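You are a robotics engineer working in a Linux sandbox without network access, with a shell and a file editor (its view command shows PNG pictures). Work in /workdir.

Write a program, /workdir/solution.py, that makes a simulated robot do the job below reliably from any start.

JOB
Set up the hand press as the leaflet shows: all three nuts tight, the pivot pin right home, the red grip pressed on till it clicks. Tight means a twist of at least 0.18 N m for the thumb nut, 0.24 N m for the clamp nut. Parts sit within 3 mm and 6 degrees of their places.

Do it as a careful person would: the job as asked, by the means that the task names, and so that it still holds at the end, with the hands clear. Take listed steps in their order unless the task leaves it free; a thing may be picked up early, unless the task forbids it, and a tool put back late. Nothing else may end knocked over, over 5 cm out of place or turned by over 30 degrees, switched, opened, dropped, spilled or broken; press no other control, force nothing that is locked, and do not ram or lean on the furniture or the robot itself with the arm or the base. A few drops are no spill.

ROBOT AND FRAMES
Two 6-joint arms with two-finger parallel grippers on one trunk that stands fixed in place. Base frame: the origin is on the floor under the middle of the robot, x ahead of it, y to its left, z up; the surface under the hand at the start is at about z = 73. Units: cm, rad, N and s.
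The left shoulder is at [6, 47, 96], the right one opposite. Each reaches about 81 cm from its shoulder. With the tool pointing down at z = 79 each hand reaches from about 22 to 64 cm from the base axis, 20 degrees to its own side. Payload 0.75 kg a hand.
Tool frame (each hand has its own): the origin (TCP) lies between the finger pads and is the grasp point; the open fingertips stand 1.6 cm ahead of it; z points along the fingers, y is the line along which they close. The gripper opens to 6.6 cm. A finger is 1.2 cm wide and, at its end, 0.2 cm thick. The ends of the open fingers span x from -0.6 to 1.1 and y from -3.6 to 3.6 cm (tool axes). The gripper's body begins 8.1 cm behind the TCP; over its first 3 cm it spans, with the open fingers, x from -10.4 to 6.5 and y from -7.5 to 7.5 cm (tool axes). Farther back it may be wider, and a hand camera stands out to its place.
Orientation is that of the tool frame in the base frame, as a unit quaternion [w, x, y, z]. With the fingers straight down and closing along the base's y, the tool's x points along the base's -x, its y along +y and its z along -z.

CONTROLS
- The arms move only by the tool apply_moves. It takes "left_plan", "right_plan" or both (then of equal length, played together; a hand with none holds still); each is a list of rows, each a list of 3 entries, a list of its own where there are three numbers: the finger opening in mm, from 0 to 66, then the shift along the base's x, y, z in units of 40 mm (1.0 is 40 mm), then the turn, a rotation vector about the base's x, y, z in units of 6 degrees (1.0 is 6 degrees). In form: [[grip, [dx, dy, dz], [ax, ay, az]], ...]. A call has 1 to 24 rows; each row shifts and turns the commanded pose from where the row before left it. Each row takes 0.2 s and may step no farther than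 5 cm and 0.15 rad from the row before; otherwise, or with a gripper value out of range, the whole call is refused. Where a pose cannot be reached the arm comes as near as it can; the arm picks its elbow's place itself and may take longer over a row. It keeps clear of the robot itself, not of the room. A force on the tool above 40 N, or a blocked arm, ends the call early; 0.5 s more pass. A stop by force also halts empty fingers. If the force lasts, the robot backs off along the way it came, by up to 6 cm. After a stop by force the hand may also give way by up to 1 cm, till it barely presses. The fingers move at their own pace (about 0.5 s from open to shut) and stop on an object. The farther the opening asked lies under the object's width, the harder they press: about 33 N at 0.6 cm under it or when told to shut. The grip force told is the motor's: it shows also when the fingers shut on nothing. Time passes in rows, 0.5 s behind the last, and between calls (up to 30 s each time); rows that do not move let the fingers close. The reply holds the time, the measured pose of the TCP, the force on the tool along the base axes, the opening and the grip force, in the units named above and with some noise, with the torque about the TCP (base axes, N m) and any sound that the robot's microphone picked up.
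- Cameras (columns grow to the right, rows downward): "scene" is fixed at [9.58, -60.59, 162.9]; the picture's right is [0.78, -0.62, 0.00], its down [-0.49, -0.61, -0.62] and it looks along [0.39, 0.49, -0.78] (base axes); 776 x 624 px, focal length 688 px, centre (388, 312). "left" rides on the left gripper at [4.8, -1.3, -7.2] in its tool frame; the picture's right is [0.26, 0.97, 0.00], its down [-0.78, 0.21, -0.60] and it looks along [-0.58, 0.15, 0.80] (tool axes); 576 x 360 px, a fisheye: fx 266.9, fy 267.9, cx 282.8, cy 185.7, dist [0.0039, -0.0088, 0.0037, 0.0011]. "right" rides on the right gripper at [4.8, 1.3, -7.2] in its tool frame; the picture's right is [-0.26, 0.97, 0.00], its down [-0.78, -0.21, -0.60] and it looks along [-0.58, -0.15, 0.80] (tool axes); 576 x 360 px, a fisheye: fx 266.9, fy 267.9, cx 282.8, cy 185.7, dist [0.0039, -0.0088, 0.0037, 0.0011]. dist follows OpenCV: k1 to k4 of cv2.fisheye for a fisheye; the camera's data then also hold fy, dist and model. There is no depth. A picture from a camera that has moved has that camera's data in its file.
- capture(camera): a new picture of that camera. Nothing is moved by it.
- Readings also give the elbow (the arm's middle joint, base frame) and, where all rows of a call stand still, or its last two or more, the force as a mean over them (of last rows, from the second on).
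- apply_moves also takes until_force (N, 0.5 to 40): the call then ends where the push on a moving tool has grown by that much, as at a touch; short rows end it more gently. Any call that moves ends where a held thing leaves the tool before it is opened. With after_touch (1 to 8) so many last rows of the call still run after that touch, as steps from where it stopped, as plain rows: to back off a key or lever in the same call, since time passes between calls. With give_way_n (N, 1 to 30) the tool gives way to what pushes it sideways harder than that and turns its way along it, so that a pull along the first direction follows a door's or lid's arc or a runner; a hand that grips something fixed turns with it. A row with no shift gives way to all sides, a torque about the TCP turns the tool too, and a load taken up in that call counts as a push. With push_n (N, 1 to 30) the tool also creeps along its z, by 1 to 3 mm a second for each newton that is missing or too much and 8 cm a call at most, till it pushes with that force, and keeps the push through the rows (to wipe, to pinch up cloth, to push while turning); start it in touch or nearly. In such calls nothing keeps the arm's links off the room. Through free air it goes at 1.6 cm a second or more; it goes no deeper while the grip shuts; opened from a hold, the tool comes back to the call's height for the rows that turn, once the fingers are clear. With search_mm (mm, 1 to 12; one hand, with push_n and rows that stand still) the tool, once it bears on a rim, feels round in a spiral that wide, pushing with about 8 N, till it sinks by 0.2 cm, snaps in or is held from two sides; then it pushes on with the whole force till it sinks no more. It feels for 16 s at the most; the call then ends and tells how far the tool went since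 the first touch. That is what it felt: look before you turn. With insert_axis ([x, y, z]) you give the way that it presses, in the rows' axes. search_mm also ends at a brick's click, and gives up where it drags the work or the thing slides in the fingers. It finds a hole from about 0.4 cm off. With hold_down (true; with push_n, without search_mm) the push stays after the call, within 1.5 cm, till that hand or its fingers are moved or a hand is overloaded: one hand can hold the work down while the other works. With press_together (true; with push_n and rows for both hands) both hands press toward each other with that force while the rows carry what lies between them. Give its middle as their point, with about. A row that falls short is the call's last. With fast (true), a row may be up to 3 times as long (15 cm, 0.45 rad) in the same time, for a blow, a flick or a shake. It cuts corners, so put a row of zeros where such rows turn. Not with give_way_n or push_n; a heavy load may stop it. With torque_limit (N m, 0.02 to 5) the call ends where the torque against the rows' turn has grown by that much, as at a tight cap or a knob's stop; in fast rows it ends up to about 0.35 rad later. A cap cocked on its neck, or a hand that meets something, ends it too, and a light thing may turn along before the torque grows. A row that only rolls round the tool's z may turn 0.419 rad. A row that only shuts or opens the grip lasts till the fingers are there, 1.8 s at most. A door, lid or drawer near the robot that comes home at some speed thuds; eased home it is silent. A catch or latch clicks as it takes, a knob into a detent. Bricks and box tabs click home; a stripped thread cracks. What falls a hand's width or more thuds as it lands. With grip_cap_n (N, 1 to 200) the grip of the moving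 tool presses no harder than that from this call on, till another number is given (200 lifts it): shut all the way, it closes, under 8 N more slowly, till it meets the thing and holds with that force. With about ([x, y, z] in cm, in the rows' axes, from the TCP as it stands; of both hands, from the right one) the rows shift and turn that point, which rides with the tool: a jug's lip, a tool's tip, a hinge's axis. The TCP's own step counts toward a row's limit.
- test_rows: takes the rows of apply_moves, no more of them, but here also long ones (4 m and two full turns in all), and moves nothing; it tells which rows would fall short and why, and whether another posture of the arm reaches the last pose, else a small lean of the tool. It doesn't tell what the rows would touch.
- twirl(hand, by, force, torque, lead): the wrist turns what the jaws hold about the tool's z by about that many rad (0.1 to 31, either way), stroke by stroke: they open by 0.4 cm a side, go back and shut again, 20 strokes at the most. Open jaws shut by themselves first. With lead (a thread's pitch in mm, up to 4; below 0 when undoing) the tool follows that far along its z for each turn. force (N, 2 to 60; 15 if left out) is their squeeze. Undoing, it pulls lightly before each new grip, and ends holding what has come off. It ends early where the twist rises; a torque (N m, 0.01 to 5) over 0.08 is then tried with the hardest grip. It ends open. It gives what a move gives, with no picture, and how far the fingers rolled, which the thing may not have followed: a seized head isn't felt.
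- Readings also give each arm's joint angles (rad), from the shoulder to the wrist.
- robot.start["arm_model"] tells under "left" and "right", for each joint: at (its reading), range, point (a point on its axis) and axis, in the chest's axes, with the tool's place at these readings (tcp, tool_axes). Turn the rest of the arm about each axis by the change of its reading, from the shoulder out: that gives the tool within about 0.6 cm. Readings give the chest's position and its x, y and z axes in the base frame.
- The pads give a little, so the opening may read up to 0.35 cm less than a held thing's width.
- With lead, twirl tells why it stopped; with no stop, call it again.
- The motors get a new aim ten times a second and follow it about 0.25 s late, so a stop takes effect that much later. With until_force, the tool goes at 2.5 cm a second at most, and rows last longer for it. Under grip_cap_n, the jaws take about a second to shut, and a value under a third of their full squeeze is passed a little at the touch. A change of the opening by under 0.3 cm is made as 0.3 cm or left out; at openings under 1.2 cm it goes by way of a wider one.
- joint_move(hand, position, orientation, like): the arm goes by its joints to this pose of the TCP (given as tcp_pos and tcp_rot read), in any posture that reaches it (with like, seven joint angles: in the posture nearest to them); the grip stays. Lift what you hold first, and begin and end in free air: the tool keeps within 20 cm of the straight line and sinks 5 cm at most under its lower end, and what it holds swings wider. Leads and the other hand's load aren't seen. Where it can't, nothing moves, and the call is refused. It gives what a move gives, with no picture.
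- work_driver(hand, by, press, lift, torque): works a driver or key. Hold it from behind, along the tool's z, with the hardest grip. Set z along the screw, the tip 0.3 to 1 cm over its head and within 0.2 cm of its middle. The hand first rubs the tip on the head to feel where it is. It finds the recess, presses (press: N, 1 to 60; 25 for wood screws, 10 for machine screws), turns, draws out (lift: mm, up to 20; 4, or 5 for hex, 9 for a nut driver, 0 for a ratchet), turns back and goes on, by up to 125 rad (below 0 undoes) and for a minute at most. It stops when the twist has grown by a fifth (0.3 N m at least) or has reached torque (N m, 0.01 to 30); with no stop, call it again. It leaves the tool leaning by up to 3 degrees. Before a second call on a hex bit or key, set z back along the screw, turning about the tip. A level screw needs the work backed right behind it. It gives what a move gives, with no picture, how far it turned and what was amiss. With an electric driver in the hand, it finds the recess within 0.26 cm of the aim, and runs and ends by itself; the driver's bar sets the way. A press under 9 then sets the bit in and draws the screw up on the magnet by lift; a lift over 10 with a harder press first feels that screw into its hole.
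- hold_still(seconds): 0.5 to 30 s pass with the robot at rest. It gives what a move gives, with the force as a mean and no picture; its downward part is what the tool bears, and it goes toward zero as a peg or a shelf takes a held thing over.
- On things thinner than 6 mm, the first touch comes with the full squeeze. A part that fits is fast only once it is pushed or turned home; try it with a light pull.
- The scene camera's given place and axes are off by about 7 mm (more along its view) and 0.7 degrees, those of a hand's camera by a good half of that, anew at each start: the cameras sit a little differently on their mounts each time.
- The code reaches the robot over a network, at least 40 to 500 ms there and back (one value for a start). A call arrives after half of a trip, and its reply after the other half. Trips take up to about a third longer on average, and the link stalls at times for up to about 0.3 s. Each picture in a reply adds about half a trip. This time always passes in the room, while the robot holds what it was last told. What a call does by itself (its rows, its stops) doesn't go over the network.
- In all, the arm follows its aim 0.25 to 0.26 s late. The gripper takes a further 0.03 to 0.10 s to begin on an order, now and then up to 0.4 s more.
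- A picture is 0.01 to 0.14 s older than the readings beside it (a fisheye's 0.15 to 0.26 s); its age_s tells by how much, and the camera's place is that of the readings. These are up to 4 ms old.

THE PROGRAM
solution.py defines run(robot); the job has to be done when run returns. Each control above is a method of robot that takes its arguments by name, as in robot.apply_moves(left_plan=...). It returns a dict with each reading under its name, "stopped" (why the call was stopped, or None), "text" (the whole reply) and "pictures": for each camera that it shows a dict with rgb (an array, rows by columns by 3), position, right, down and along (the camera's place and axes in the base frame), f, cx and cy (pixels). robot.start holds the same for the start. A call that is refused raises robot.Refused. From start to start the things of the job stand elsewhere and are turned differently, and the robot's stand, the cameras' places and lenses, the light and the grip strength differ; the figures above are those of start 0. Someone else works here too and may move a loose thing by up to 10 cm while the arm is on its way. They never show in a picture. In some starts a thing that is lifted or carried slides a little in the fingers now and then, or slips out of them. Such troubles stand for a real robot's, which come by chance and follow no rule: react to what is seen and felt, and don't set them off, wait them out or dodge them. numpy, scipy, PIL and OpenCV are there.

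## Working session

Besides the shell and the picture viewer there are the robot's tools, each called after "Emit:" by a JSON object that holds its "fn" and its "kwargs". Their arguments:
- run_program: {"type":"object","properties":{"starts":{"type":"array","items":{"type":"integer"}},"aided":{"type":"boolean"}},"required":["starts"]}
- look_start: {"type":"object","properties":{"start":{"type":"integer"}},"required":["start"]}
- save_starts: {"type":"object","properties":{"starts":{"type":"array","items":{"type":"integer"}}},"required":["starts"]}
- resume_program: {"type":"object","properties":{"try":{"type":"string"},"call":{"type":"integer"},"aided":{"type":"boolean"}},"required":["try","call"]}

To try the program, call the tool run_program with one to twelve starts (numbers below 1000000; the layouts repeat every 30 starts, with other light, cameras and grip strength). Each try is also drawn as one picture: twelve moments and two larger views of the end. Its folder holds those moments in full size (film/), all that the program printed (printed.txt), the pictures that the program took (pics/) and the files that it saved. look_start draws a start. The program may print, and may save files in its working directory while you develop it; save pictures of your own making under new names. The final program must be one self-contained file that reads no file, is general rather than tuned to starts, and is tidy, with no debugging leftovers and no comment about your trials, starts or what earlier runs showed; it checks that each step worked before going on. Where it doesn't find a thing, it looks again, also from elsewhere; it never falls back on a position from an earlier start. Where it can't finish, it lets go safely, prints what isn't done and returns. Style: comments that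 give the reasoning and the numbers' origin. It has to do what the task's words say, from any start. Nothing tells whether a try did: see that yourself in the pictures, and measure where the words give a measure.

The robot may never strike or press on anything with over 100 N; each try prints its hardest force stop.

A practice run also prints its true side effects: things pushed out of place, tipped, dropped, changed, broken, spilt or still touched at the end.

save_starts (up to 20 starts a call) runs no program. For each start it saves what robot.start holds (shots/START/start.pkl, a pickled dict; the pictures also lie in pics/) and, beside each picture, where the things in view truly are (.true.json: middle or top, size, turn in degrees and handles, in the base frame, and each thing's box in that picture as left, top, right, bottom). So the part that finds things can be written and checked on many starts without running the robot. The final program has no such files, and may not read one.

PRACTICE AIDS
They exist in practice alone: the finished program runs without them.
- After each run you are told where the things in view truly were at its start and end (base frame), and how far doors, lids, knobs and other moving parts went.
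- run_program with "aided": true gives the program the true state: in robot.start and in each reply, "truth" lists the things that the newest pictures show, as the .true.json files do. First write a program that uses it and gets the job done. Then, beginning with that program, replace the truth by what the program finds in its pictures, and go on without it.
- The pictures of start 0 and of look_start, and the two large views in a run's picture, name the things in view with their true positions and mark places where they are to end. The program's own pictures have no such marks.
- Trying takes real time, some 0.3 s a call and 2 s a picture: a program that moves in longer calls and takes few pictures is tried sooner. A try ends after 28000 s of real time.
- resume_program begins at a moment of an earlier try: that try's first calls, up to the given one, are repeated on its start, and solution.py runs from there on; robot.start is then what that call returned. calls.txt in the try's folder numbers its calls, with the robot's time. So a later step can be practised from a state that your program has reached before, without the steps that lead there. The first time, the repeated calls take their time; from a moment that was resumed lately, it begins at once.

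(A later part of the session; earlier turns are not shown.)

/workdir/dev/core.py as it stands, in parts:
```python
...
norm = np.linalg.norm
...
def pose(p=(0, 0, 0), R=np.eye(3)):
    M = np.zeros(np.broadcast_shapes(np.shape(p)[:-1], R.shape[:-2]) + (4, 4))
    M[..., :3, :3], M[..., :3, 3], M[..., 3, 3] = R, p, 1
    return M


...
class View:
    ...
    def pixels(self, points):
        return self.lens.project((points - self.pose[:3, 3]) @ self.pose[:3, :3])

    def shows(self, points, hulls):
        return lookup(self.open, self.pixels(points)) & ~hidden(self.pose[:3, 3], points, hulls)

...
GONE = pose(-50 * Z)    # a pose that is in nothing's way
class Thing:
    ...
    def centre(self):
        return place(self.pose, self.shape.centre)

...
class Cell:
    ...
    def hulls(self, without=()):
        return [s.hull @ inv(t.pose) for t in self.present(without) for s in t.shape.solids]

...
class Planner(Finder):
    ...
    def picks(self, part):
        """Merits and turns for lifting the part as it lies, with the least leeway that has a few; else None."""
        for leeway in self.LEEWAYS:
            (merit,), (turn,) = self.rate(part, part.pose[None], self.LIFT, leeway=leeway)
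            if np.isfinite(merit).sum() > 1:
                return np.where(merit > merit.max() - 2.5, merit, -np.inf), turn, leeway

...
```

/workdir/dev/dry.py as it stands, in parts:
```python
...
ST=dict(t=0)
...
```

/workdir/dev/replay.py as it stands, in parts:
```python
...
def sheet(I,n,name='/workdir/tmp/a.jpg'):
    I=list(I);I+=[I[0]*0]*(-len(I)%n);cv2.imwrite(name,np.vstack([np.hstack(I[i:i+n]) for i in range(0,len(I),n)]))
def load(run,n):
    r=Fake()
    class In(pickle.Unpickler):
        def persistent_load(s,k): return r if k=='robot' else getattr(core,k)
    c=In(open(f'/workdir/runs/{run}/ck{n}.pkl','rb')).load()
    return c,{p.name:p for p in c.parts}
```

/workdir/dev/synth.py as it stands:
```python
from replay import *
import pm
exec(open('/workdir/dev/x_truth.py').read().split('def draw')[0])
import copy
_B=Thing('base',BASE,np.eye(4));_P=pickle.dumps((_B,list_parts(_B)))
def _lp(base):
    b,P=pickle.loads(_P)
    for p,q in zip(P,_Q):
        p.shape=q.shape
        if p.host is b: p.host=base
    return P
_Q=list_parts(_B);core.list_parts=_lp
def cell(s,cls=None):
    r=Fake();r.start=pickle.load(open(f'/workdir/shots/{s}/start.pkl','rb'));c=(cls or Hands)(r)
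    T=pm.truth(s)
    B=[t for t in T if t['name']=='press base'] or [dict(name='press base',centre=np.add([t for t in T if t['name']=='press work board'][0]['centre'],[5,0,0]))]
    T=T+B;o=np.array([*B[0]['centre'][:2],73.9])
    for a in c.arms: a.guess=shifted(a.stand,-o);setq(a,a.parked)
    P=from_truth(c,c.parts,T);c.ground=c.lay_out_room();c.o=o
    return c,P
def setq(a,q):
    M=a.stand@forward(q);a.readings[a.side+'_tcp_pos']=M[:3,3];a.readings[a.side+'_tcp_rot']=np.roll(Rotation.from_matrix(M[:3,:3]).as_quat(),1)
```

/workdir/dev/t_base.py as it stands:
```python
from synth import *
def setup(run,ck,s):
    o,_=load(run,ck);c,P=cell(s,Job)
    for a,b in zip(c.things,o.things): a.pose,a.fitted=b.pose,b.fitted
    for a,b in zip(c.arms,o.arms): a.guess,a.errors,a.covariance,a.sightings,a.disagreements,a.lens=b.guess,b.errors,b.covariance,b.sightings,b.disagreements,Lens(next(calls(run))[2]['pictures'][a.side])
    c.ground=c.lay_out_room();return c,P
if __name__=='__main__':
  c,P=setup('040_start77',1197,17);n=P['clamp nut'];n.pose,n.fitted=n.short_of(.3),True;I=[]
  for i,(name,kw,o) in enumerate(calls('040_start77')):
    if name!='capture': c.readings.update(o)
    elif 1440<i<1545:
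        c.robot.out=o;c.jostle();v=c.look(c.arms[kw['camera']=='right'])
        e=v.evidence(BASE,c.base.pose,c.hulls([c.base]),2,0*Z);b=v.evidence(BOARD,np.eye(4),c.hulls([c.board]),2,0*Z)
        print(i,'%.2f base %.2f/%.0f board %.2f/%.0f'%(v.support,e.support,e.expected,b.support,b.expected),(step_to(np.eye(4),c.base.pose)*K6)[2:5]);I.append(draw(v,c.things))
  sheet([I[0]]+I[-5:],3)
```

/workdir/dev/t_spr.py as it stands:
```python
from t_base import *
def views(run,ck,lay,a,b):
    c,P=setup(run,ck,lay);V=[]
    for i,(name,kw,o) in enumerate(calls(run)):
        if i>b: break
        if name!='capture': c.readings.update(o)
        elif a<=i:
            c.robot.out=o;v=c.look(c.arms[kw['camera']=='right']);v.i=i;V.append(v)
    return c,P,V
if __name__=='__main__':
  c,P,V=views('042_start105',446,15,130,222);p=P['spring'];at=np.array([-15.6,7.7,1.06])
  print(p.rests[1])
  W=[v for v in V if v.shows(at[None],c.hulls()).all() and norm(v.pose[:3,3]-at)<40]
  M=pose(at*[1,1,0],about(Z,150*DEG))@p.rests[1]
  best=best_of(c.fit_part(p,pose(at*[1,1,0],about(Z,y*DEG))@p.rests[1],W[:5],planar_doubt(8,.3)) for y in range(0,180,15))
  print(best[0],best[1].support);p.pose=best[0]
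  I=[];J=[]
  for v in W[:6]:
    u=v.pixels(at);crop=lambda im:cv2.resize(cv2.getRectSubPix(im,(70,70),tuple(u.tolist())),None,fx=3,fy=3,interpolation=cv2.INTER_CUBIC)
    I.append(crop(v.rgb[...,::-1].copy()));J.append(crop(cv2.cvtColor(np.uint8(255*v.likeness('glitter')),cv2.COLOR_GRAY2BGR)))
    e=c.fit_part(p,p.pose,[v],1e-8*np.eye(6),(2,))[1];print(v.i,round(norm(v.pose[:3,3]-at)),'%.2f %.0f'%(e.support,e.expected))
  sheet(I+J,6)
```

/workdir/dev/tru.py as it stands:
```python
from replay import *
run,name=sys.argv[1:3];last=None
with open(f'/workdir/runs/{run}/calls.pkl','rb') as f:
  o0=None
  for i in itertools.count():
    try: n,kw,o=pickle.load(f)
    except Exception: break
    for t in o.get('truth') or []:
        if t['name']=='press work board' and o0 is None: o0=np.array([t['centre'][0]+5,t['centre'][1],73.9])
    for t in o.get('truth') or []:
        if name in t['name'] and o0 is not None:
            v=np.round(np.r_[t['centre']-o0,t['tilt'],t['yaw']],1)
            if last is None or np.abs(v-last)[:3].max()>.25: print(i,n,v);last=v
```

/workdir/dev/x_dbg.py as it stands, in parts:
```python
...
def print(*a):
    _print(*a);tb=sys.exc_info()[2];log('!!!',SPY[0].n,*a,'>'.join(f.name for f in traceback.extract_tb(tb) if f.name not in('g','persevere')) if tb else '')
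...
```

```bash
cd /workdir && ./py tru.py 047_start197 die; ls runs/047_start197/ck*; cat > dev/t_die.py <<'E'
from dry import *
from t_base import setup
import glob
ck=sorted(int(re.findall(r'ck(\d+)',f)[0]) for f in glob.glob('/workdir/runs/047_start197/ck*.pkl'))
o,Q=load('047_start197',ck[-1]);print([(p.name,None if p.pose is None else p.centre.round(1)) for p in o.parts],o.leaflet.pose)
c,P=setup('047_start197',104,17);p=P['die'];ST.update(t=0,o=[],c='')
for k in range(3):
  p.pose=pose([-12.2,-10.1,0])@p.rests[k]
  r=c.picks(p);print(k,r and (np.isfinite(r[0]).sum(),r[2]))
E
./py t_die.py | sed 's/array//g'
```

```text
0 start [-18.7  -3.4   1.2   0.  154. ]
69 apply_moves [-12.2 -10.1   1.2 180.  -64. ]
runs/047_start197/ck0.pkl
runs/047_start197/ck104.pkl
runs/047_start197/ck185.pkl
runs/047_start197/ck53.pkl
[('fence', ([-1.4, -0.1,  2.6])), ('die', None), ('spacer', ([ 6.4, 11.3,  2.7])), ('left thumb nut', ([-12.8, -15.7,   0.6])), ('right thumb nut', ([-1.5, 15.3,  0.6])), ('head', ([ 6.6, 28.1,  4.3])), ('washer', ([-16.,  16.,   1.])), ('clamp nut', ([-20.8,  24.5,   1. ])), ('spring', ([  9.2, -36.2,   1.1])), ('ram', ([  0.6, -32.6,   4.6])), ('lever', ([  2.8, -24.3,   3.8])), ('pivot pin', ([-15.9, -28.6,   1.6])), ('red grip', ([-10.2, -23.2,   3.2]))] [[  1.     0.09   0.    18.53]
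 [ -0.09   1.    -0.   -25.02]
 [ -0.     0.     1.    -0.9 ]
 [  0.     0.     0.     1.  ]]
0 (np.int64(208), (0, 1.1))
1 (np.int64(129), (0, 1.1))
2 None
```

```bash
cd /workdir && cat > dev/t_cn.py <<'E'
from t_spr import *
c,P,V=views('044_start171',1085,21,1140,1270);at=np.array([4.7,-17.9,1.]);P['clamp nut'].pose=GONE
W=sorted([v for v in V if v.shows(at[None],c.hulls()).all()],key=lambda v:norm(v.pose[:3,3]-at));print([(v.i,round(norm(v.pose[:3,3]-at))) for v in W])
sheet([cv2.resize(cv2.getRectSubPix(v.rgb[...,::-1].copy(),(60,60),tuple(v.pixels(at).tolist())),None,fx=5,fy=5,interpolation=cv2.INTER_CUBIC) for v in W[:6]],6)
E
./py t_cn.py; sed -n '1,/def find_again/p' src/i_seek.py
```

```text
[(1215, 23), (1232, 23), (1249, 33)]
# ---------------------------------------------------------------- finding the loose parts

class Haze:
    """The space over the table in cells, each with the percentage of the views that see a colour through it."""
    CELL, CORNER, SIZE = 0.4, np.array([BOARD_X[0] - 4, -52, TABLE]), (124, 260, 28)
    RIM = 22            # cells; half the length of the longest part and a little more

    def __init__(self, views, things, floor):
        self.cells = grid(*[np.float32(start + self.CELL * np.arange(n)) for start, n in zip(self.CORNER, self.SIZE)])
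        self.feet = self.cells.reshape(*self.SIZE, 3)[:, :, :1] * [1, 1, 0]
        self.things = [*things, Thing("drop", DROP, np.eye(4))]
        self.ground, self.sights, self.known = -floor.room(self.feet, 0), [], {}
        for view in views:
            self.add(view)

    def add(self, view):
        away = norm(self.cells - np.float32(view.pose[:3, 3]), axis=1)
        near = np.int32(np.flatnonzero(away < 52))
        pixels = np.vstack([np.int16(view.pixels(cells) + 0.5) for cells in np.array_split(self.cells[near], 16)])
        seen, (rows, columns) = lookup(view.open, pixels), view.lens.rays.shape[:2]
        self.sights.append(types.SimpleNamespace(
            view=view, cells=near[seen], away=np.uint8(away[near[seen]]), rays=np.uint16(pixels[seen] // 3 @ [1, columns]),
            ranges=np.full(rows * columns, 99, np.uint8), colours=np.full(rows * columns, "wood", object)))
        for thing in self.things:
            self.cover(self.sights[-1], thing)

    def explain(self, thing):
        self.things.append(thing)
        for sight in self.sights:
            self.cover(sight, thing)

    def cover(self, sight, thing):
        """A known thing hides what is behind it, and its own colour is no sign of another."""
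        camera, self.known = inv(thing.pose) @ sight.view.pose, {}
        rays, toward = sight.view.lens.rays.reshape(-1, 3) @ camera[:3, :3].T, thing.shape.centre - camera[:3, 3]
        near = np.flatnonzero(toward @ toward - (rays @ toward) ** 2 < (thing.shape.radius + 0.5) ** 2)
        for hull in grown([solid.hull for solid in thing.shape.solids], 0.3):
            enter, leave = passage(hull, camera[:3, 3], rays[near])
            hit = (enter > 0) & (enter < np.minimum(leave, sight.ranges[near]))
            sight.ranges[near[hit]], sight.colours[near[hit]] = enter[hit] + 1, thing.shape.colour

    def shares(self, colour):
        if colour not in self.known:
            total, count = np.zeros((2, np.prod(self.SIZE)), np.float32)
            for s in self.sights:
                # Any thing's edges may glitter.
                telling = s.colours == "wood" if colour == "glitter" else (s.colours != colour) & (s.colours != "motley")
                weight = (s.away < (s.ranges * telling)[s.rays]) * (35 / np.float32(np.maximum(s.away, 20))) ** 2
                small = cv2.resize(s.view.likeness(colour), s.view.lens.rays.shape[1::-1], interpolation=cv2.INTER_AREA)
                total[s.cells] += weight * small.ravel()[s.rays]
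                count[s.cells] += weight
            shares = np.int16(100 * total / (count + 0.4)).reshape(self.SIZE).transpose(2, 0, 1)
            self.known[colour] = np.pad(shares, [(0, 0)] + [(self.RIM, self.RIM)] * 2, "edge").copy()
        return self.known[colour]

    def guesses(self, part):
        """Poses in which the part's upper side has its colour and the air beside it hasn't.

        They come as a few for each place, and the best place first.
        """
        def mean_at(points):
            cells = np.round((points - TABLE * Z) / self.CELL).astype(int) + [self.RIM, self.RIM, 0]
            cells = cells.clip(0, [2 * self.RIM, 2 * self.RIM, self.SIZE[2] - 1])
            return sum(shares[k, i:i + self.SIZE[0], j:j + self.SIZE[1]] for i, j, k in cells) // len(cells)

        shares, poses, contrasts = self.shares(part.shape.colour), [], []
        for rest in part.rests:
            top, beside = part.seen_from_above(rest)
            # It lies on the table, the board or the base, or up to 1 cm higher on a holder or an edge.
            for level, yaw in grid([TABLE, 0, 0.8, PLATE_TOP], part.yaws(rest, 12)):
                M, possible = pose(level * Z, about(Z, yaw)), np.abs(level - self.ground - 0.45) < 0.6
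                contrasts.append(np.int8(mean_at(place(M, top)) - mean_at(place(M, beside))) * possible)
                poses.append(M @ rest)
        poses, contrasts = np.array(poses), np.array(contrasts)
        best = blurred(contrasts.max(0), 0.5)
        peaks = np.argwhere((best > 12) & (best == cv2.dilate(best, np.ones((9, 9)))))
        found = []
        for i, j in sorted(peaks, key=lambda peak: -best[tuple(peak)])[:6]:
            nearby = contrasts[:, max(i - 2, 0):i + 3, max(j - 2, 0):j + 3].max((1, 2)) / best[i, j]
            # Colour hardly tells a part from the same part turned end for end, and most stand upright.
            nearby[part.turn_between(pose(R=about(Z, np.pi)) @ poses[nearby.argmax()], poses) < 5 * DEG] += 0.3
            nearby += 0.15 * poses[:, 2, 2]
            found.append([])
            while len(found[-1]) < 9 and nearby.max() > 0.7:
                M = poses[nearby.argmax()]
                found[-1].append(shifted(M, self.feet[i, j, 0]))
                nearby[part.turn_between(M, poses) < 40 * DEG] = 0
        return found


@dataclasses.dataclass
class Sighting:
    """A fit of a part at a place where its colour shows."""
    part: Part
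    spot: np.ndarray
    pose: np.ndarray
    evidence: Evidence

    def overlaps(self, shape, M):
        return (shape.distance(place(inv(M) @ self.pose, self.part.shape.points)) < 0.2).mean() > 0.3


class Finder(Eyes):
    # The table ends 3.5 cm before the board; parts stand up to a hand's width behind and beside it.
    AREA = grid(np.arange(BOARD_X[0] - 3, BOARD_X[1] + 9, 3), np.arange(-45, 46, 3), [2.2])

    @property
    def floor(self):
        """The heights that parts may lie on. None lies behind the leaflet, though one may push it back a little."""
        behind = [] if self.leaflet.pose is None else [LEAFLET.solids[0].moved(shifted(self.leaflet.pose, 2 * X))]
        return Relief([t.shape.solids[0].moved(t.pose) for t in (self.board, self.base)] + behind)

    def survey(self, area):
        """Pictures that show each point of the area two or three times."""
        views, wanted = [], np.full(len(area), 2.6)
        for arm in self.arms:
            own, cameras = np.array([self.nearer_arm(point) is arm for point in area]), []
            while (wanted[own] > 0.9).sum() > 2:
                patches = (norm(area[:, None] - area, axis=2) < 15) & own & (wanted > 0.5)
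                patch = patches[(patches @ wanted ** 2).argmax()]
                self.park(self.other(arm))
                self.face(arm, area[patch], (26, 35), (48, 88), cameras[-1:])
                view = self.look(arm)
                cameras.append(view.pose)
                wanted[patch] -= 0.25       # so that points which no camera can see are given up
                if view.support > 0.55 or len(arm.sightings) > 5:
                    views.append(view)
                    wanted -= view.shows(area, self.hulls()) * above(-norm(area - view.pose[:3, 3], axis=1), -44, 5)
        return views

    def close_ups(self, shape, M, elevations=(35, 85)):
        points, views = place(M, shape.points), []
        arm = self.nearer_arm(points.mean(0))
        self.park(self.other(arm))
        for _ in range(2):
            self.face(arm, points, (13 + shape.radius, 25 + shape.radius), elevations, [view.pose for view in views])
            views.append(self.look(arm))
        return views

    def locate(self, part, starts, views):
        """Fit a loose part: at rest on the floor, unless a raised or a leaning pose is plainly better."""
        def fit(start, doubt, count):
            return self.fit_part(part, self.search_part(part, start, views, doubt, count), views, doubt, (4, 3, 2, 2))

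        def borne(M):   # it neither sinks into the floor nor floats higher than the holders would bear it
            return -0.25 < floor.room(place(M, part.shape.points), 0) < 1.35

        points, floor, hulls = place(starts[0], part.shape.points), self.floor, grown(self.hulls([part]), -0.3)
        views = [view for view in views if view.shows(points, hulls).mean() > 0.3]
        views = sorted(views, key=lambda view: norm(view.pose[:3, 3] - points.mean(0)))[:3]
        if not views:
            return starts[0], Evidence()
        shift = 0.25 + 0.06 * part.shape.radius
        free = best_of(fit(M, np.diag([10 * DEG] * 3 + [shift, shift, 0.4]) ** 2, 400) for M in starts)
        levels = np.unique(-floor.room(place(free[0], part.shape.points[:, None]) * [1, 1, 0], 0).round(1))[:2]
        best = best_of(fit(part.laid_flat(M, level), planar_doubt(6, shift), 120)
                       for M in (*starts, free[0]) for level in levels)
        if free[1].merit > best[1].merit:
            raised = part.laid_flat(free[0], 0)
            raised[2, 3] += place(free[0] - raised, part.shape.centre)[2]
            for other in (fit(raised, planar_doubt(3, 0.2) + np.diag([0] * 5 + [0.04]), 120), free):
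                if borne(other[0]) and other[1].merit > 1.15 * max(best[1].merit, 0) * borne(best[0]) + 2:
                    best = other
        return best if borne(best[0]) else (best[0], Evidence())

    def recognise(self, views):
        """Place the missing parts. Where several fit one place the best has it; doubtful ones get close-ups."""
        def seen_closely(spot):
            return any(norm(spot - other) < 4 for other in inspected)

        haze, sightings, inspected, depth = Haze(views, self.present([self.board]), self.floor), [], [], 2
        while self.missing and depth <= 6:
            for part in self.missing:
                for starts in haze.guesses(part)[:depth]:
                    spot = place(starts[0], part.shape.centre)
                    if not any(s.part is part and norm(s.spot - spot) < 0.9 for s in sightings):
                        starts = starts if seen_closely(spot) else starts[:3 + 2 * (part.shape is SPRING)]
                        sightings.append(Sighting(part, spot, *self.locate(part, starts, views)))
                        if sightings[-1].evidence.support > 0.78:
                            break
            count, doubtful = len(self.missing), []
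            for s in sorted(sightings, key=lambda s: -s.evidence.merit):
                rivals = [(t.shape, t.pose) for t in self.present(self.landmarks)] + [
                    (d.part.shape, d.pose) for d in doubtful]
                if s.part.pose is None and not any(s.overlaps(*rival) for rival in rivals):
                    close = seen_closely(s.spot)
                    # From afar, a short part that lies on its side looks much the same either way round.
                    upright = abs(s.pose[2, 2]) > 0.99 or s.part.shape is PIN
                    needed = 0.57 - 0.02 * depth if close else 0.68 if upright else 1
                    if s.evidence.found > needed * (s.evidence.expected + 8):
                        s.part.pose = s.pose
                        haze.explain(s.part)
                    elif not close and s.evidence.support > 0.3:
                        doubtful.append(s)
            if len(self.missing) < count:
                continue
            if doubtful and len(inspected) < 2 * depth - 2:
                s = max(doubtful, key=lambda s: s.evidence.support)
                views, inspected = views + self.close_ups(s.part.shape, s.pose), inspected + [s.spot]
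                for view in views[len(haze.sights):]:
                    haze.add(view)
                sightings = [other for other in sightings if norm(other.spot - s.spot) >= 4]
            else:
                depth += 2

    def find_all(self):
        self.find_press()
        views = self.survey(self.AREA)
        # The leaflet stands somewhere behind the board, and the arms must keep off it.
        doubt = planar_doubt(12, 4) + np.diag([0, 0, 0, 0, 25, 0]) ** 2
        M, evidence = self.locate_large(self.leaflet, pose([BOARD_X[1] + 8, 0, TABLE]), views, doubt)
        if evidence.support > 0.45:
            self.leaflet.pose = M
        self.ground = self.lay_out_room()
        self.recognise(views)

    def take_stock(self):
        if len(self.missing) == len(self.parts):
            self.find_all()
        if self.missing:
            raise Setback(f"the {self.missing[0].name} is not to be seen")

    def find_again(self):
```

View /workdir/tmp/a.jpg

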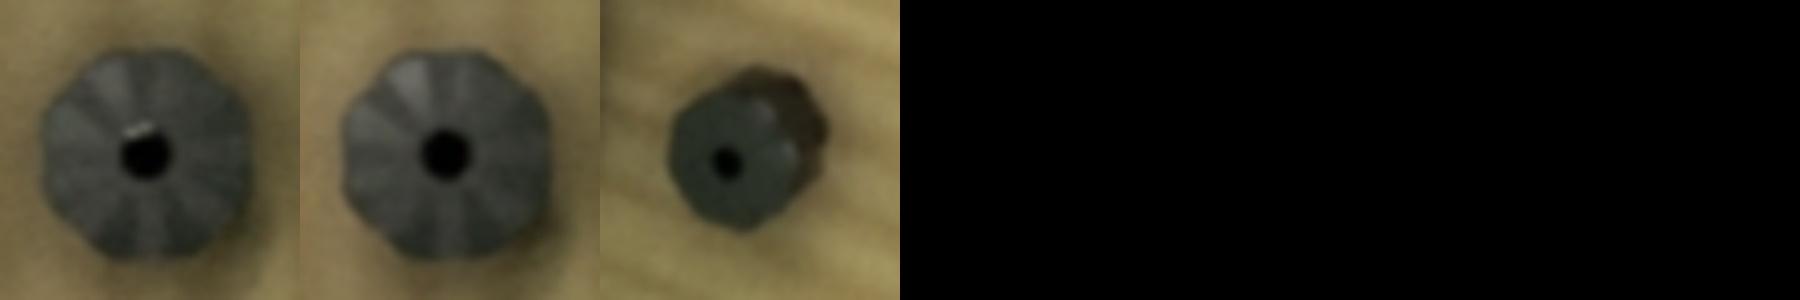

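```bash
cd /workdir; wc -l src/*; cat src/i_part.py
```

```text
   100 src/a_math.py
    38 src/b_kin.py
   115 src/c_solid.py
    49 src/d_parts.py
   238 src/e_vision.py
   333 src/f_arm.py
   211 src/g_world.py
   160 src/h_eyes.py
   138 src/i_part.py
   246 src/i_seek.py
   384 src/j_hands.py
   108 src/k_fit.py
   143 src/l_nuts.py
    97 src/m_job.py
  2360 total
# ---------------------------------------------------------------- the job's parts

class Part(Thing):
    """A loose part: where it belongs, which turns leave it the same, and how it can lie and be held.

    It goes into its place along `way`, meets the press `entry` before it is home, with `play` to
    each side, and may slide the last `slide` by itself. A pinch is (point, closing direction, width); the hand may be
    tilted about that direction. `tips` are the turns, in degrees, by which it can fall over or lean.
    """
    PAD_MIDDLE = 0.35               # the tool's x at the middle of a pad
    BITES = (0.2, 0.7, 1.1)         # the tool's z at the pinch; the fingers end at 1.62

    def __init__(self, name, shape, host, seat, entry, play, pinches, turns=36, flips=False, tips=(), slide=0.0,
                 pitch=0.0, tight=0.0):
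        super().__init__(name, shape, None, host, seat)
        self.entry, self.play, self.slide, self.round = entry, play, slide, turns > 4
        self.pitch, self.tight, self.last_seen = pitch, tight, np.zeros(3)
        self.fast = False       # once screwed or snapped on, it is never pulled at
        self.plainness = 0.02 if shape is SPRING else 1     # how well its pose shows; coils are alike, and feign a tilt
        self.finger_room = 0.05 if shape is WASHER else 0.2     # lying flat, the washer is only 4 mm high
        self.symmetries = pose(R=about(Z, np.arange(turns) * 2 * np.pi / turns))
        if flips:
            over = turned(np.eye(4), about(X, np.pi), shape.centre)
            self.symmetries = np.concatenate([self.symmetries, self.symmetries @ over])
        self.rests = [pose([*-(R @ shape.centre)[:2], -(shape.vertices @ R[2]).min()], R)
                      for R in rot(np.array([0 * Z, *tips]) * DEG)]
        grasps = []
        for (point, closing, width), bite in itertools.product(pinches, self.BITES):
            approach = -X if closing[2] else -Z
            downward = np.transpose([np.cross(closing, approach), closing, approach])
            tilted = about(closing, np.arange(-180, 180, 6) * DEG) @ downward
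            tools = pose(point, tilted) @ pose([-self.PAD_MIDDLE, 0, -bite])
            hand = np.vstack(both_fingers(np.vstack([FINGERTIP, FINGER_ROOT]), width + 0.9) + PALM[:3])
            off_middle = norm((point - shape.centre)[:2]) * (0.3 if shape is FENCE else 0.1)    # it must stay level
            grasps += [(tool, width, 2 * self.firmness(tool, width) - off_middle)
                       for tool in tools[shape.distance(place(tools, hand)).min(1) > 0.25]]
        self.grasps, self.widths, self.merits = map(np.array, zip(*grasps))

    def firmness(self, tool, width):
        """From 0 to 1: the wider the patch that a pad touches, the less the part can swivel."""
        patch = PAD[self.shape.distance(place(tool, PAD + Y * (width / 2 - 0.08))) < 0]
        return np.tanh(norm(patch - patch.mean(0), axis=1).mean() / 0.5) if len(patch) else 0.0

    def yaws(self, rest, degrees):
        return np.arange(0, 1 if self.round and abs(rest[2, 2]) > 0.99 else 360, degrees) * DEG

    def turn_between(self, M, poses):
        traces = np.einsum("sij,...ij->...s", (M @ self.symmetries)[:, :3, :3], poses[..., :3, :3])
        return np.arccos(np.clip((traces.max(-1) - 1) / 2, -1, 1))

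    def laid_flat(self, M, level):
        """The pose next to M in which it rests on a floor at that level."""
        turns = (M @ self.symmetries)[:, :3, :3]
        i, k = np.unravel_index((turns[:, 2] @ np.array(self.rests)[:, 2, :3].T).argmax(), (len(turns), len(self.rests)))
        R = turn_onto(turns[i] @ self.rests[k][2, :3], Z) @ turns[i]
        return pose([*(place(M, self.shape.centre) - R @ self.shape.centre)[:2], level + self.rests[k][2, 3]], R)

    def seen_from_above(self, rest):
        """Points on its upper side, and points just as high in the air beside it."""
        feet = grid(*[np.arange(-9, 9, 0.3)] * 2, [0])
        spans = [passage(solid.moved(rest).hull, feet, Z) for solid in self.shape.solids]
        heights = np.max([np.where(bottom < top, top, 0) for bottom, top in spans], axis=0)
        inside = heights > 0
        gap, nearest = cKDTree(feet[inside]).query(feet)
        feet[:, 2] = heights[inside][nearest] - 0.1
        if self.shape.colour != "steel":    # whose sides only mirror the board
            feet[inside, 2] *= random.uniform(0.6, 1, inside.sum())
        return [random.permutation(feet[chosen])[:50] for chosen in (inside, (gap > 0.4) & (gap < 1.2))]

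    @property
    def way(self):
        return -self.goal[:3, 2]

    def misfit(self, M):
        """How far the pose's axis is short of home, how far beside the way there, and how much it is turned."""
        shift = place(M - self.goal, self.shape.centre * Z)
        tilt = angle((M @ self.symmetries)[:, :3, 2], -self.way).min()
        return -shift @ self.way, norm(np.cross(shift, self.way)), tilt if self.round else self.turn_between(M, self.goal)

    def lose(self):
        self.last_seen, self.pose, self.fitted = self.centre, None, False

    def short_of(self, gap):
        return shifted(self.goal, np.multiply.outer(gap, -self.way))

    @property
    def standoff(self):
        """How far from home it is quite free of the press; the spindle stands over the column."""
        return self.entry + 1.0 + (SPINDLE_TOP - COLUMN_TOP) * (self.shape in (SPACER, HEAD))


def column_of(base):
    """The column and studs are fixed to the base, and the column is a handle by which to move it."""
    pinches = [((COLUMN_X, 0, 5.5), closing, 2.0) for closing in (X, Y, -X, -Y)]
    posts = Part("column", POSTS, base, np.eye(4), 0, 0, pinches, turns=1)
    posts.pose, posts.fitted = base.pose, True
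    return posts


def list_parts(base):
    """The parts in the leaflet's order. Each height is the sum of what lies beneath."""
    def on_column(z):
        return base, pose([COLUMN_X, 0, z])

    def across(width, *heights):
        return [((0, 0, z), Y, width) for z in heights]

    def either_way(*pinches):
        return [(point, sign * closing, width) for point, closing, width in pinches for sign in (1, -1)]

    head = Part("head", HEAD, *on_column(7.5), 8.1, 0.07,
                either_way(((-4.9, 0, 5.6), Y, 3.6), ((-5.6, 1, 5), X, 3.2), ((-5.6, -1, 5), X, 3.2),
                           ((0, 1, 7.6), X, 3.6), ((0, -1, 7.6), X, 3.6)), turns=1, tips=[90 * X, -90 * X])
    lever = Part("lever", LEVER, head, pose([-9.02, 0, 6.2]), 2.4, 0.08,
                 either_way(((-0.5, 0, 1.15), Y, 1.36), ((-3.39, 0, 5.5), X, 0.96)), turns=1, tips=[90 * X, -90 * X])
    return [
        Part("fence", FENCE, base, pose([STUD_X, 0, PLATE_TOP], about(Z, np.pi / 2)), 2.0, 0.06,
             [((x, 0, z), Y, 2.2) for x in (0, -2.5, 2.5, -4, 4) for z in (0.8, 1.0)], turns=2, flips=True, tips=[90 * X]),
        Part("die", DIE, base, pose([DIE_X, 0, 0.9]), 1.1, 0.06, across(2.58, 1.9, 2.1), tips=[90 * Y, 180 * Y]),
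        Part("spacer", SPACER, *on_column(PLATE_TOP), 13.6, 0.08,
             across(3.2, 2.75, 4.3, 4.9) + [((0, 0, 4.5), unit(X + Y), 4.28)]
             + either_way(((0.9, 0, 4.3), Y, 3.2), ((0.9, 0, 2.75), Z, 5.5)),
             turns=4, flips=True, tips=[90 * Y], slide=1.0),
        *[Part(f"{side} thumb nut", THUMB_NUT, base, pose([STUD_X, y, 3.2]), 0.8, 0.06, across(2.45, 0.7, 0.8, 0.9, 1.0),
               flips=True, tips=[90 * Y], pitch=0.1, tight=0.18)
          for side, y in (("left", STUD_Y), ("right", -STUD_Y))],
        head,
        Part("washer", WASHER, *on_column(15.9), 1.3, 0.05, across(3.0, 0.2, 0.6, 0.7, 0.8), flips=True, slide=0.8),
        Part("clamp nut", CLAMP_NUT, *on_column(16.3), 0.9, 0.06, across(3.4, 1.0, 1.25), tips=[90 * Y],
             pitch=0.125, tight=0.24),
        Part("spring", SPRING, head, pose([-10.5, 0, 2.8]), 0.5, 0.1,
             across(2.12, 1.3, 1.55) + [((x, 0, 1.1), Z, 2.2) for x in (0, 0.85)], flips=True, tips=[90 * Y]),
        Part("ram", RAM, head, pose([-10.5, 0, -3]), 8.0, 0.15, across(2.38, 8.4, 8.7) + across(1.38, 5.5),
             tips=[86 * Y, 70 * Y]),
        lever,
        Part("pivot pin", PIN, head, pose([-5.8, 2.4, 7.2], about(X, np.pi / 2)), 4.2, 0.2, across(1.58, 4.9, 5.2),
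             tips=[84 * Y, 90 * Y]),
        Part("red grip", GRIP, lever, pose([-3.39, 0, 3.45]), 4.05, 0.1, across(2.33, 3.2, 4.6), tips=[90 * Y])]
```

```bash
cd /workdir; cat src/d_parts.py; cat dev/t_die.py; cat dev/t_cn.py
```

```text
# ---------------------------------------------------------------- the press and its parts

# All work is done in the work board's frame: its origin lies on the board, under the middle of the base
# as that first stands, with the column toward +x. The sizes were measured in close pictures by the hand cameras.
TABLE, BOARD_X, BOARD_Y = -0.9, (-21.73, 11.72), (-40, 40)
PLATE_TOP, COLUMN_X, COLUMN_TOP, SPINDLE_TOP = 2.0, 5.5, 15.6, 17.2
STUD_X, STUD_Y, STUD_TOP, DIE_X = -1.4, 5.0, 4.0, -5.0
RAM_HOLDER = np.array([4, -33, 4])

BOARD = Shape("wood", box(BOARD_X, BOARD_Y, (TABLE, 0)))
DROP = Shape("motley", box((-70, BOARD_X[0] - 3.5), (-70, 70), (TABLE - 1, TABLE)))     # where the table has ended
HOLDERS = Shape("wood", box((2.2, 5.8), (-34.8, -31.2), (0, 4)), rim(RAM_HOLDER, 0.73),
                box((-17.8, -14.2), (-17.8, -14.2), (0, 1.2)), rim((-16, -16, 1.2), 0.625),
                box((-18.4, -13.6), (15.62, 16.38), (0, 0.8)),
                box((-16.8, -15.2), (-29.2, -26.8), (0, 1.55)))
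BASE = Shape("green", Solid([(1.25, 0), (1.25, 1.8), (1.05, PLATE_TOP)], a=7.25, b=5.75, sharpness=0.3),
             rim((DIE_X, 0, PLATE_TOP), 0.61))
POSTS = Shape("steel", box((4.5, 6.5), (-1, 1), (PLATE_TOP, COLUMN_TOP), 0.05),
              rod(0.39, (COLUMN_TOP, SPINDLE_TOP), COLUMN_X),
              *[rod(0.29, (PLATE_TOP, STUD_TOP), STUD_X, y) for y in (-STUD_Y, STUD_Y)])

FENCE = Shape("steel", box((-6.6, 6.6), (-1.1, 1.1), (0, 1.2)),
              *[rim((x, 0, z), 0.354, facing=f) for x in (-5, 5) for z, f in ((1.2, 0), (0, 180))])
DIE = Shape("dark", Solid([(0.47, 0), (0.57, 0.1), (0.57, 1.1)]),
            Solid([(1.29, 1.1), (1.29, 2.33), (1.12, 2.5)], creases=(0, 2)))
SPACER = Shape("dark", box((-1.6, 1.6), (-1.6, 1.6), (0, 5.5), 0.3),
               rim((0, 0, 5.5), square=1.07), rim((0, 0, 0), square=1.07, facing=180))
THUMB_NUT = Shape("brass", Solid([(1.17, 0), (1.25, 0.08), (1.25, 1.2), (1.17, 1.28)], creases=(1, 2)),
                  rim((0, 0, 1.28), 0.305), rim((0, 0, 0), 0.305, facing=180))
HEAD = Shape("green", box((-1.8, 1.8), (-1.8, 1.8), (0, 8.4), soft=0.2), rim((0, 0, 8.4), square=1.06),
             box((-12.5, 0), (-1.8, 1.8), (0, 2.8), soft=0.2),
             box((-7.2, -4), (-1.8, 1.8), (0.5, 6.17), soft=0.2),
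             box((-7.2, -4), (0.755, 1.8), (1, 8.6), soft=0.2),
             box((-7.2, -4), (-1.8, -0.755), (1, 8.6), soft=0.2),
             box((-4.45, -4), (-1.8, 1.8), (1, 8.6), soft=0.2),
             rim((-5.8, 1.8, 7.2), 0.43, facing=-90), rim((-5.8, -1.8, 7.2), 0.43, facing=90),
             rod(1.6, (2.8, 3.3), -10.5), rim((-10.5, 0, 3.3), 1.155))
WASHER = Shape("steel", rod(1.5, (0, 0.4)), rim((0, 0, 0.4), 0.42), rim((0, 0, 0), 0.42, facing=180))
CLAMP_NUT = Shape("dark", Solid([(1.6, 0), (1.7, 0.1), (1.7, 1.9), (1.6, 2)], creases=(1, 2)))
SPRING = Shape("glitter", rod(1.06, (0, 2.2)), rim((0, 0, 2.2), 0.85), rim((0, 0, 0), 0.85, facing=180))
RAM = Shape("steel", Solid([(0.39, 0), (0.69, 1), (0.69, 8)], creases=(0,)), rod(1.19, (8, 9.15)))
LEVER = Shape("dark", box((-4.48, 4.52), (-0.68, 0.68), (0, 1.98)),
              Solid([(0.48, 1.98), (0.48, 7.4), (0.38, 7.5)], pose([-3.39, 0, 0])),
              rim((3.22, 0.68, 1), 0.43, facing=-90), rim((3.22, -0.68, 1), 0.43, facing=90))
PIN = Shape("brass", Solid([(0.18, 0), (0.4, 0.6), (0.4, 4.2)], creases=(0,)), rod(0.79, (4.2, 5.5)))
GRIP = Shape("red", Solid([(1.185, 0), (1.1, 0.4), (1.03, 1), (1.155, 2.2), (1.18, 5), (1.13, 5.9), (0.9, 6.35)],
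                          creases=(0, 6)))
# The leaflet leans back by 30 degrees on its stand; its frame lies at the middle of its lower edge.
LEAFLET = Shape("motley", Solid([(0, 0), (0, 30)], pose(R=about(Y, 30 * DEG)), a=0.15, b=21))
from dry import *
from t_base import setup
import glob
ck=sorted(int(re.findall(r'ck(\d+)',f)[0]) for f in glob.glob('/workdir/runs/047_start197/ck*.pkl'))
o,Q=load('047_start197',ck[-1]);print([(p.name,None if p.pose is None else p.centre.round(1)) for p in o.parts],o.leaflet.pose)
c,P=setup('047_start197',104,17);p=P['die'];ST.update(t=0,o=[],c='')
for k in range(3):
  p.pose=pose([-12.2,-10.1,0])@p.rests[k]
  r=c.picks(p);print(k,r and (np.isfinite(r[0]).sum(),r[2]))
from t_spr import *
c,P,V=views('044_start171',1085,21,1140,1270);at=np.array([4.7,-17.9,1.]);P['clamp nut'].pose=GONE
W=sorted([v for v in V if v.shows(at[None],c.hulls()).all()],key=lambda v:norm(v.pose[:3,3]-at));print([(v.i,round(norm(v.pose[:3,3]-at))) for v in W])
sheet([cv2.resize(cv2.getRectSubPix(v.rgb[...,::-1].copy(),(60,60),tuple(v.pixels(at).tolist())),None,fx=5,fy=5,interpolation=cv2.INTER_CUBIC) for v in W[:6]],6)
```

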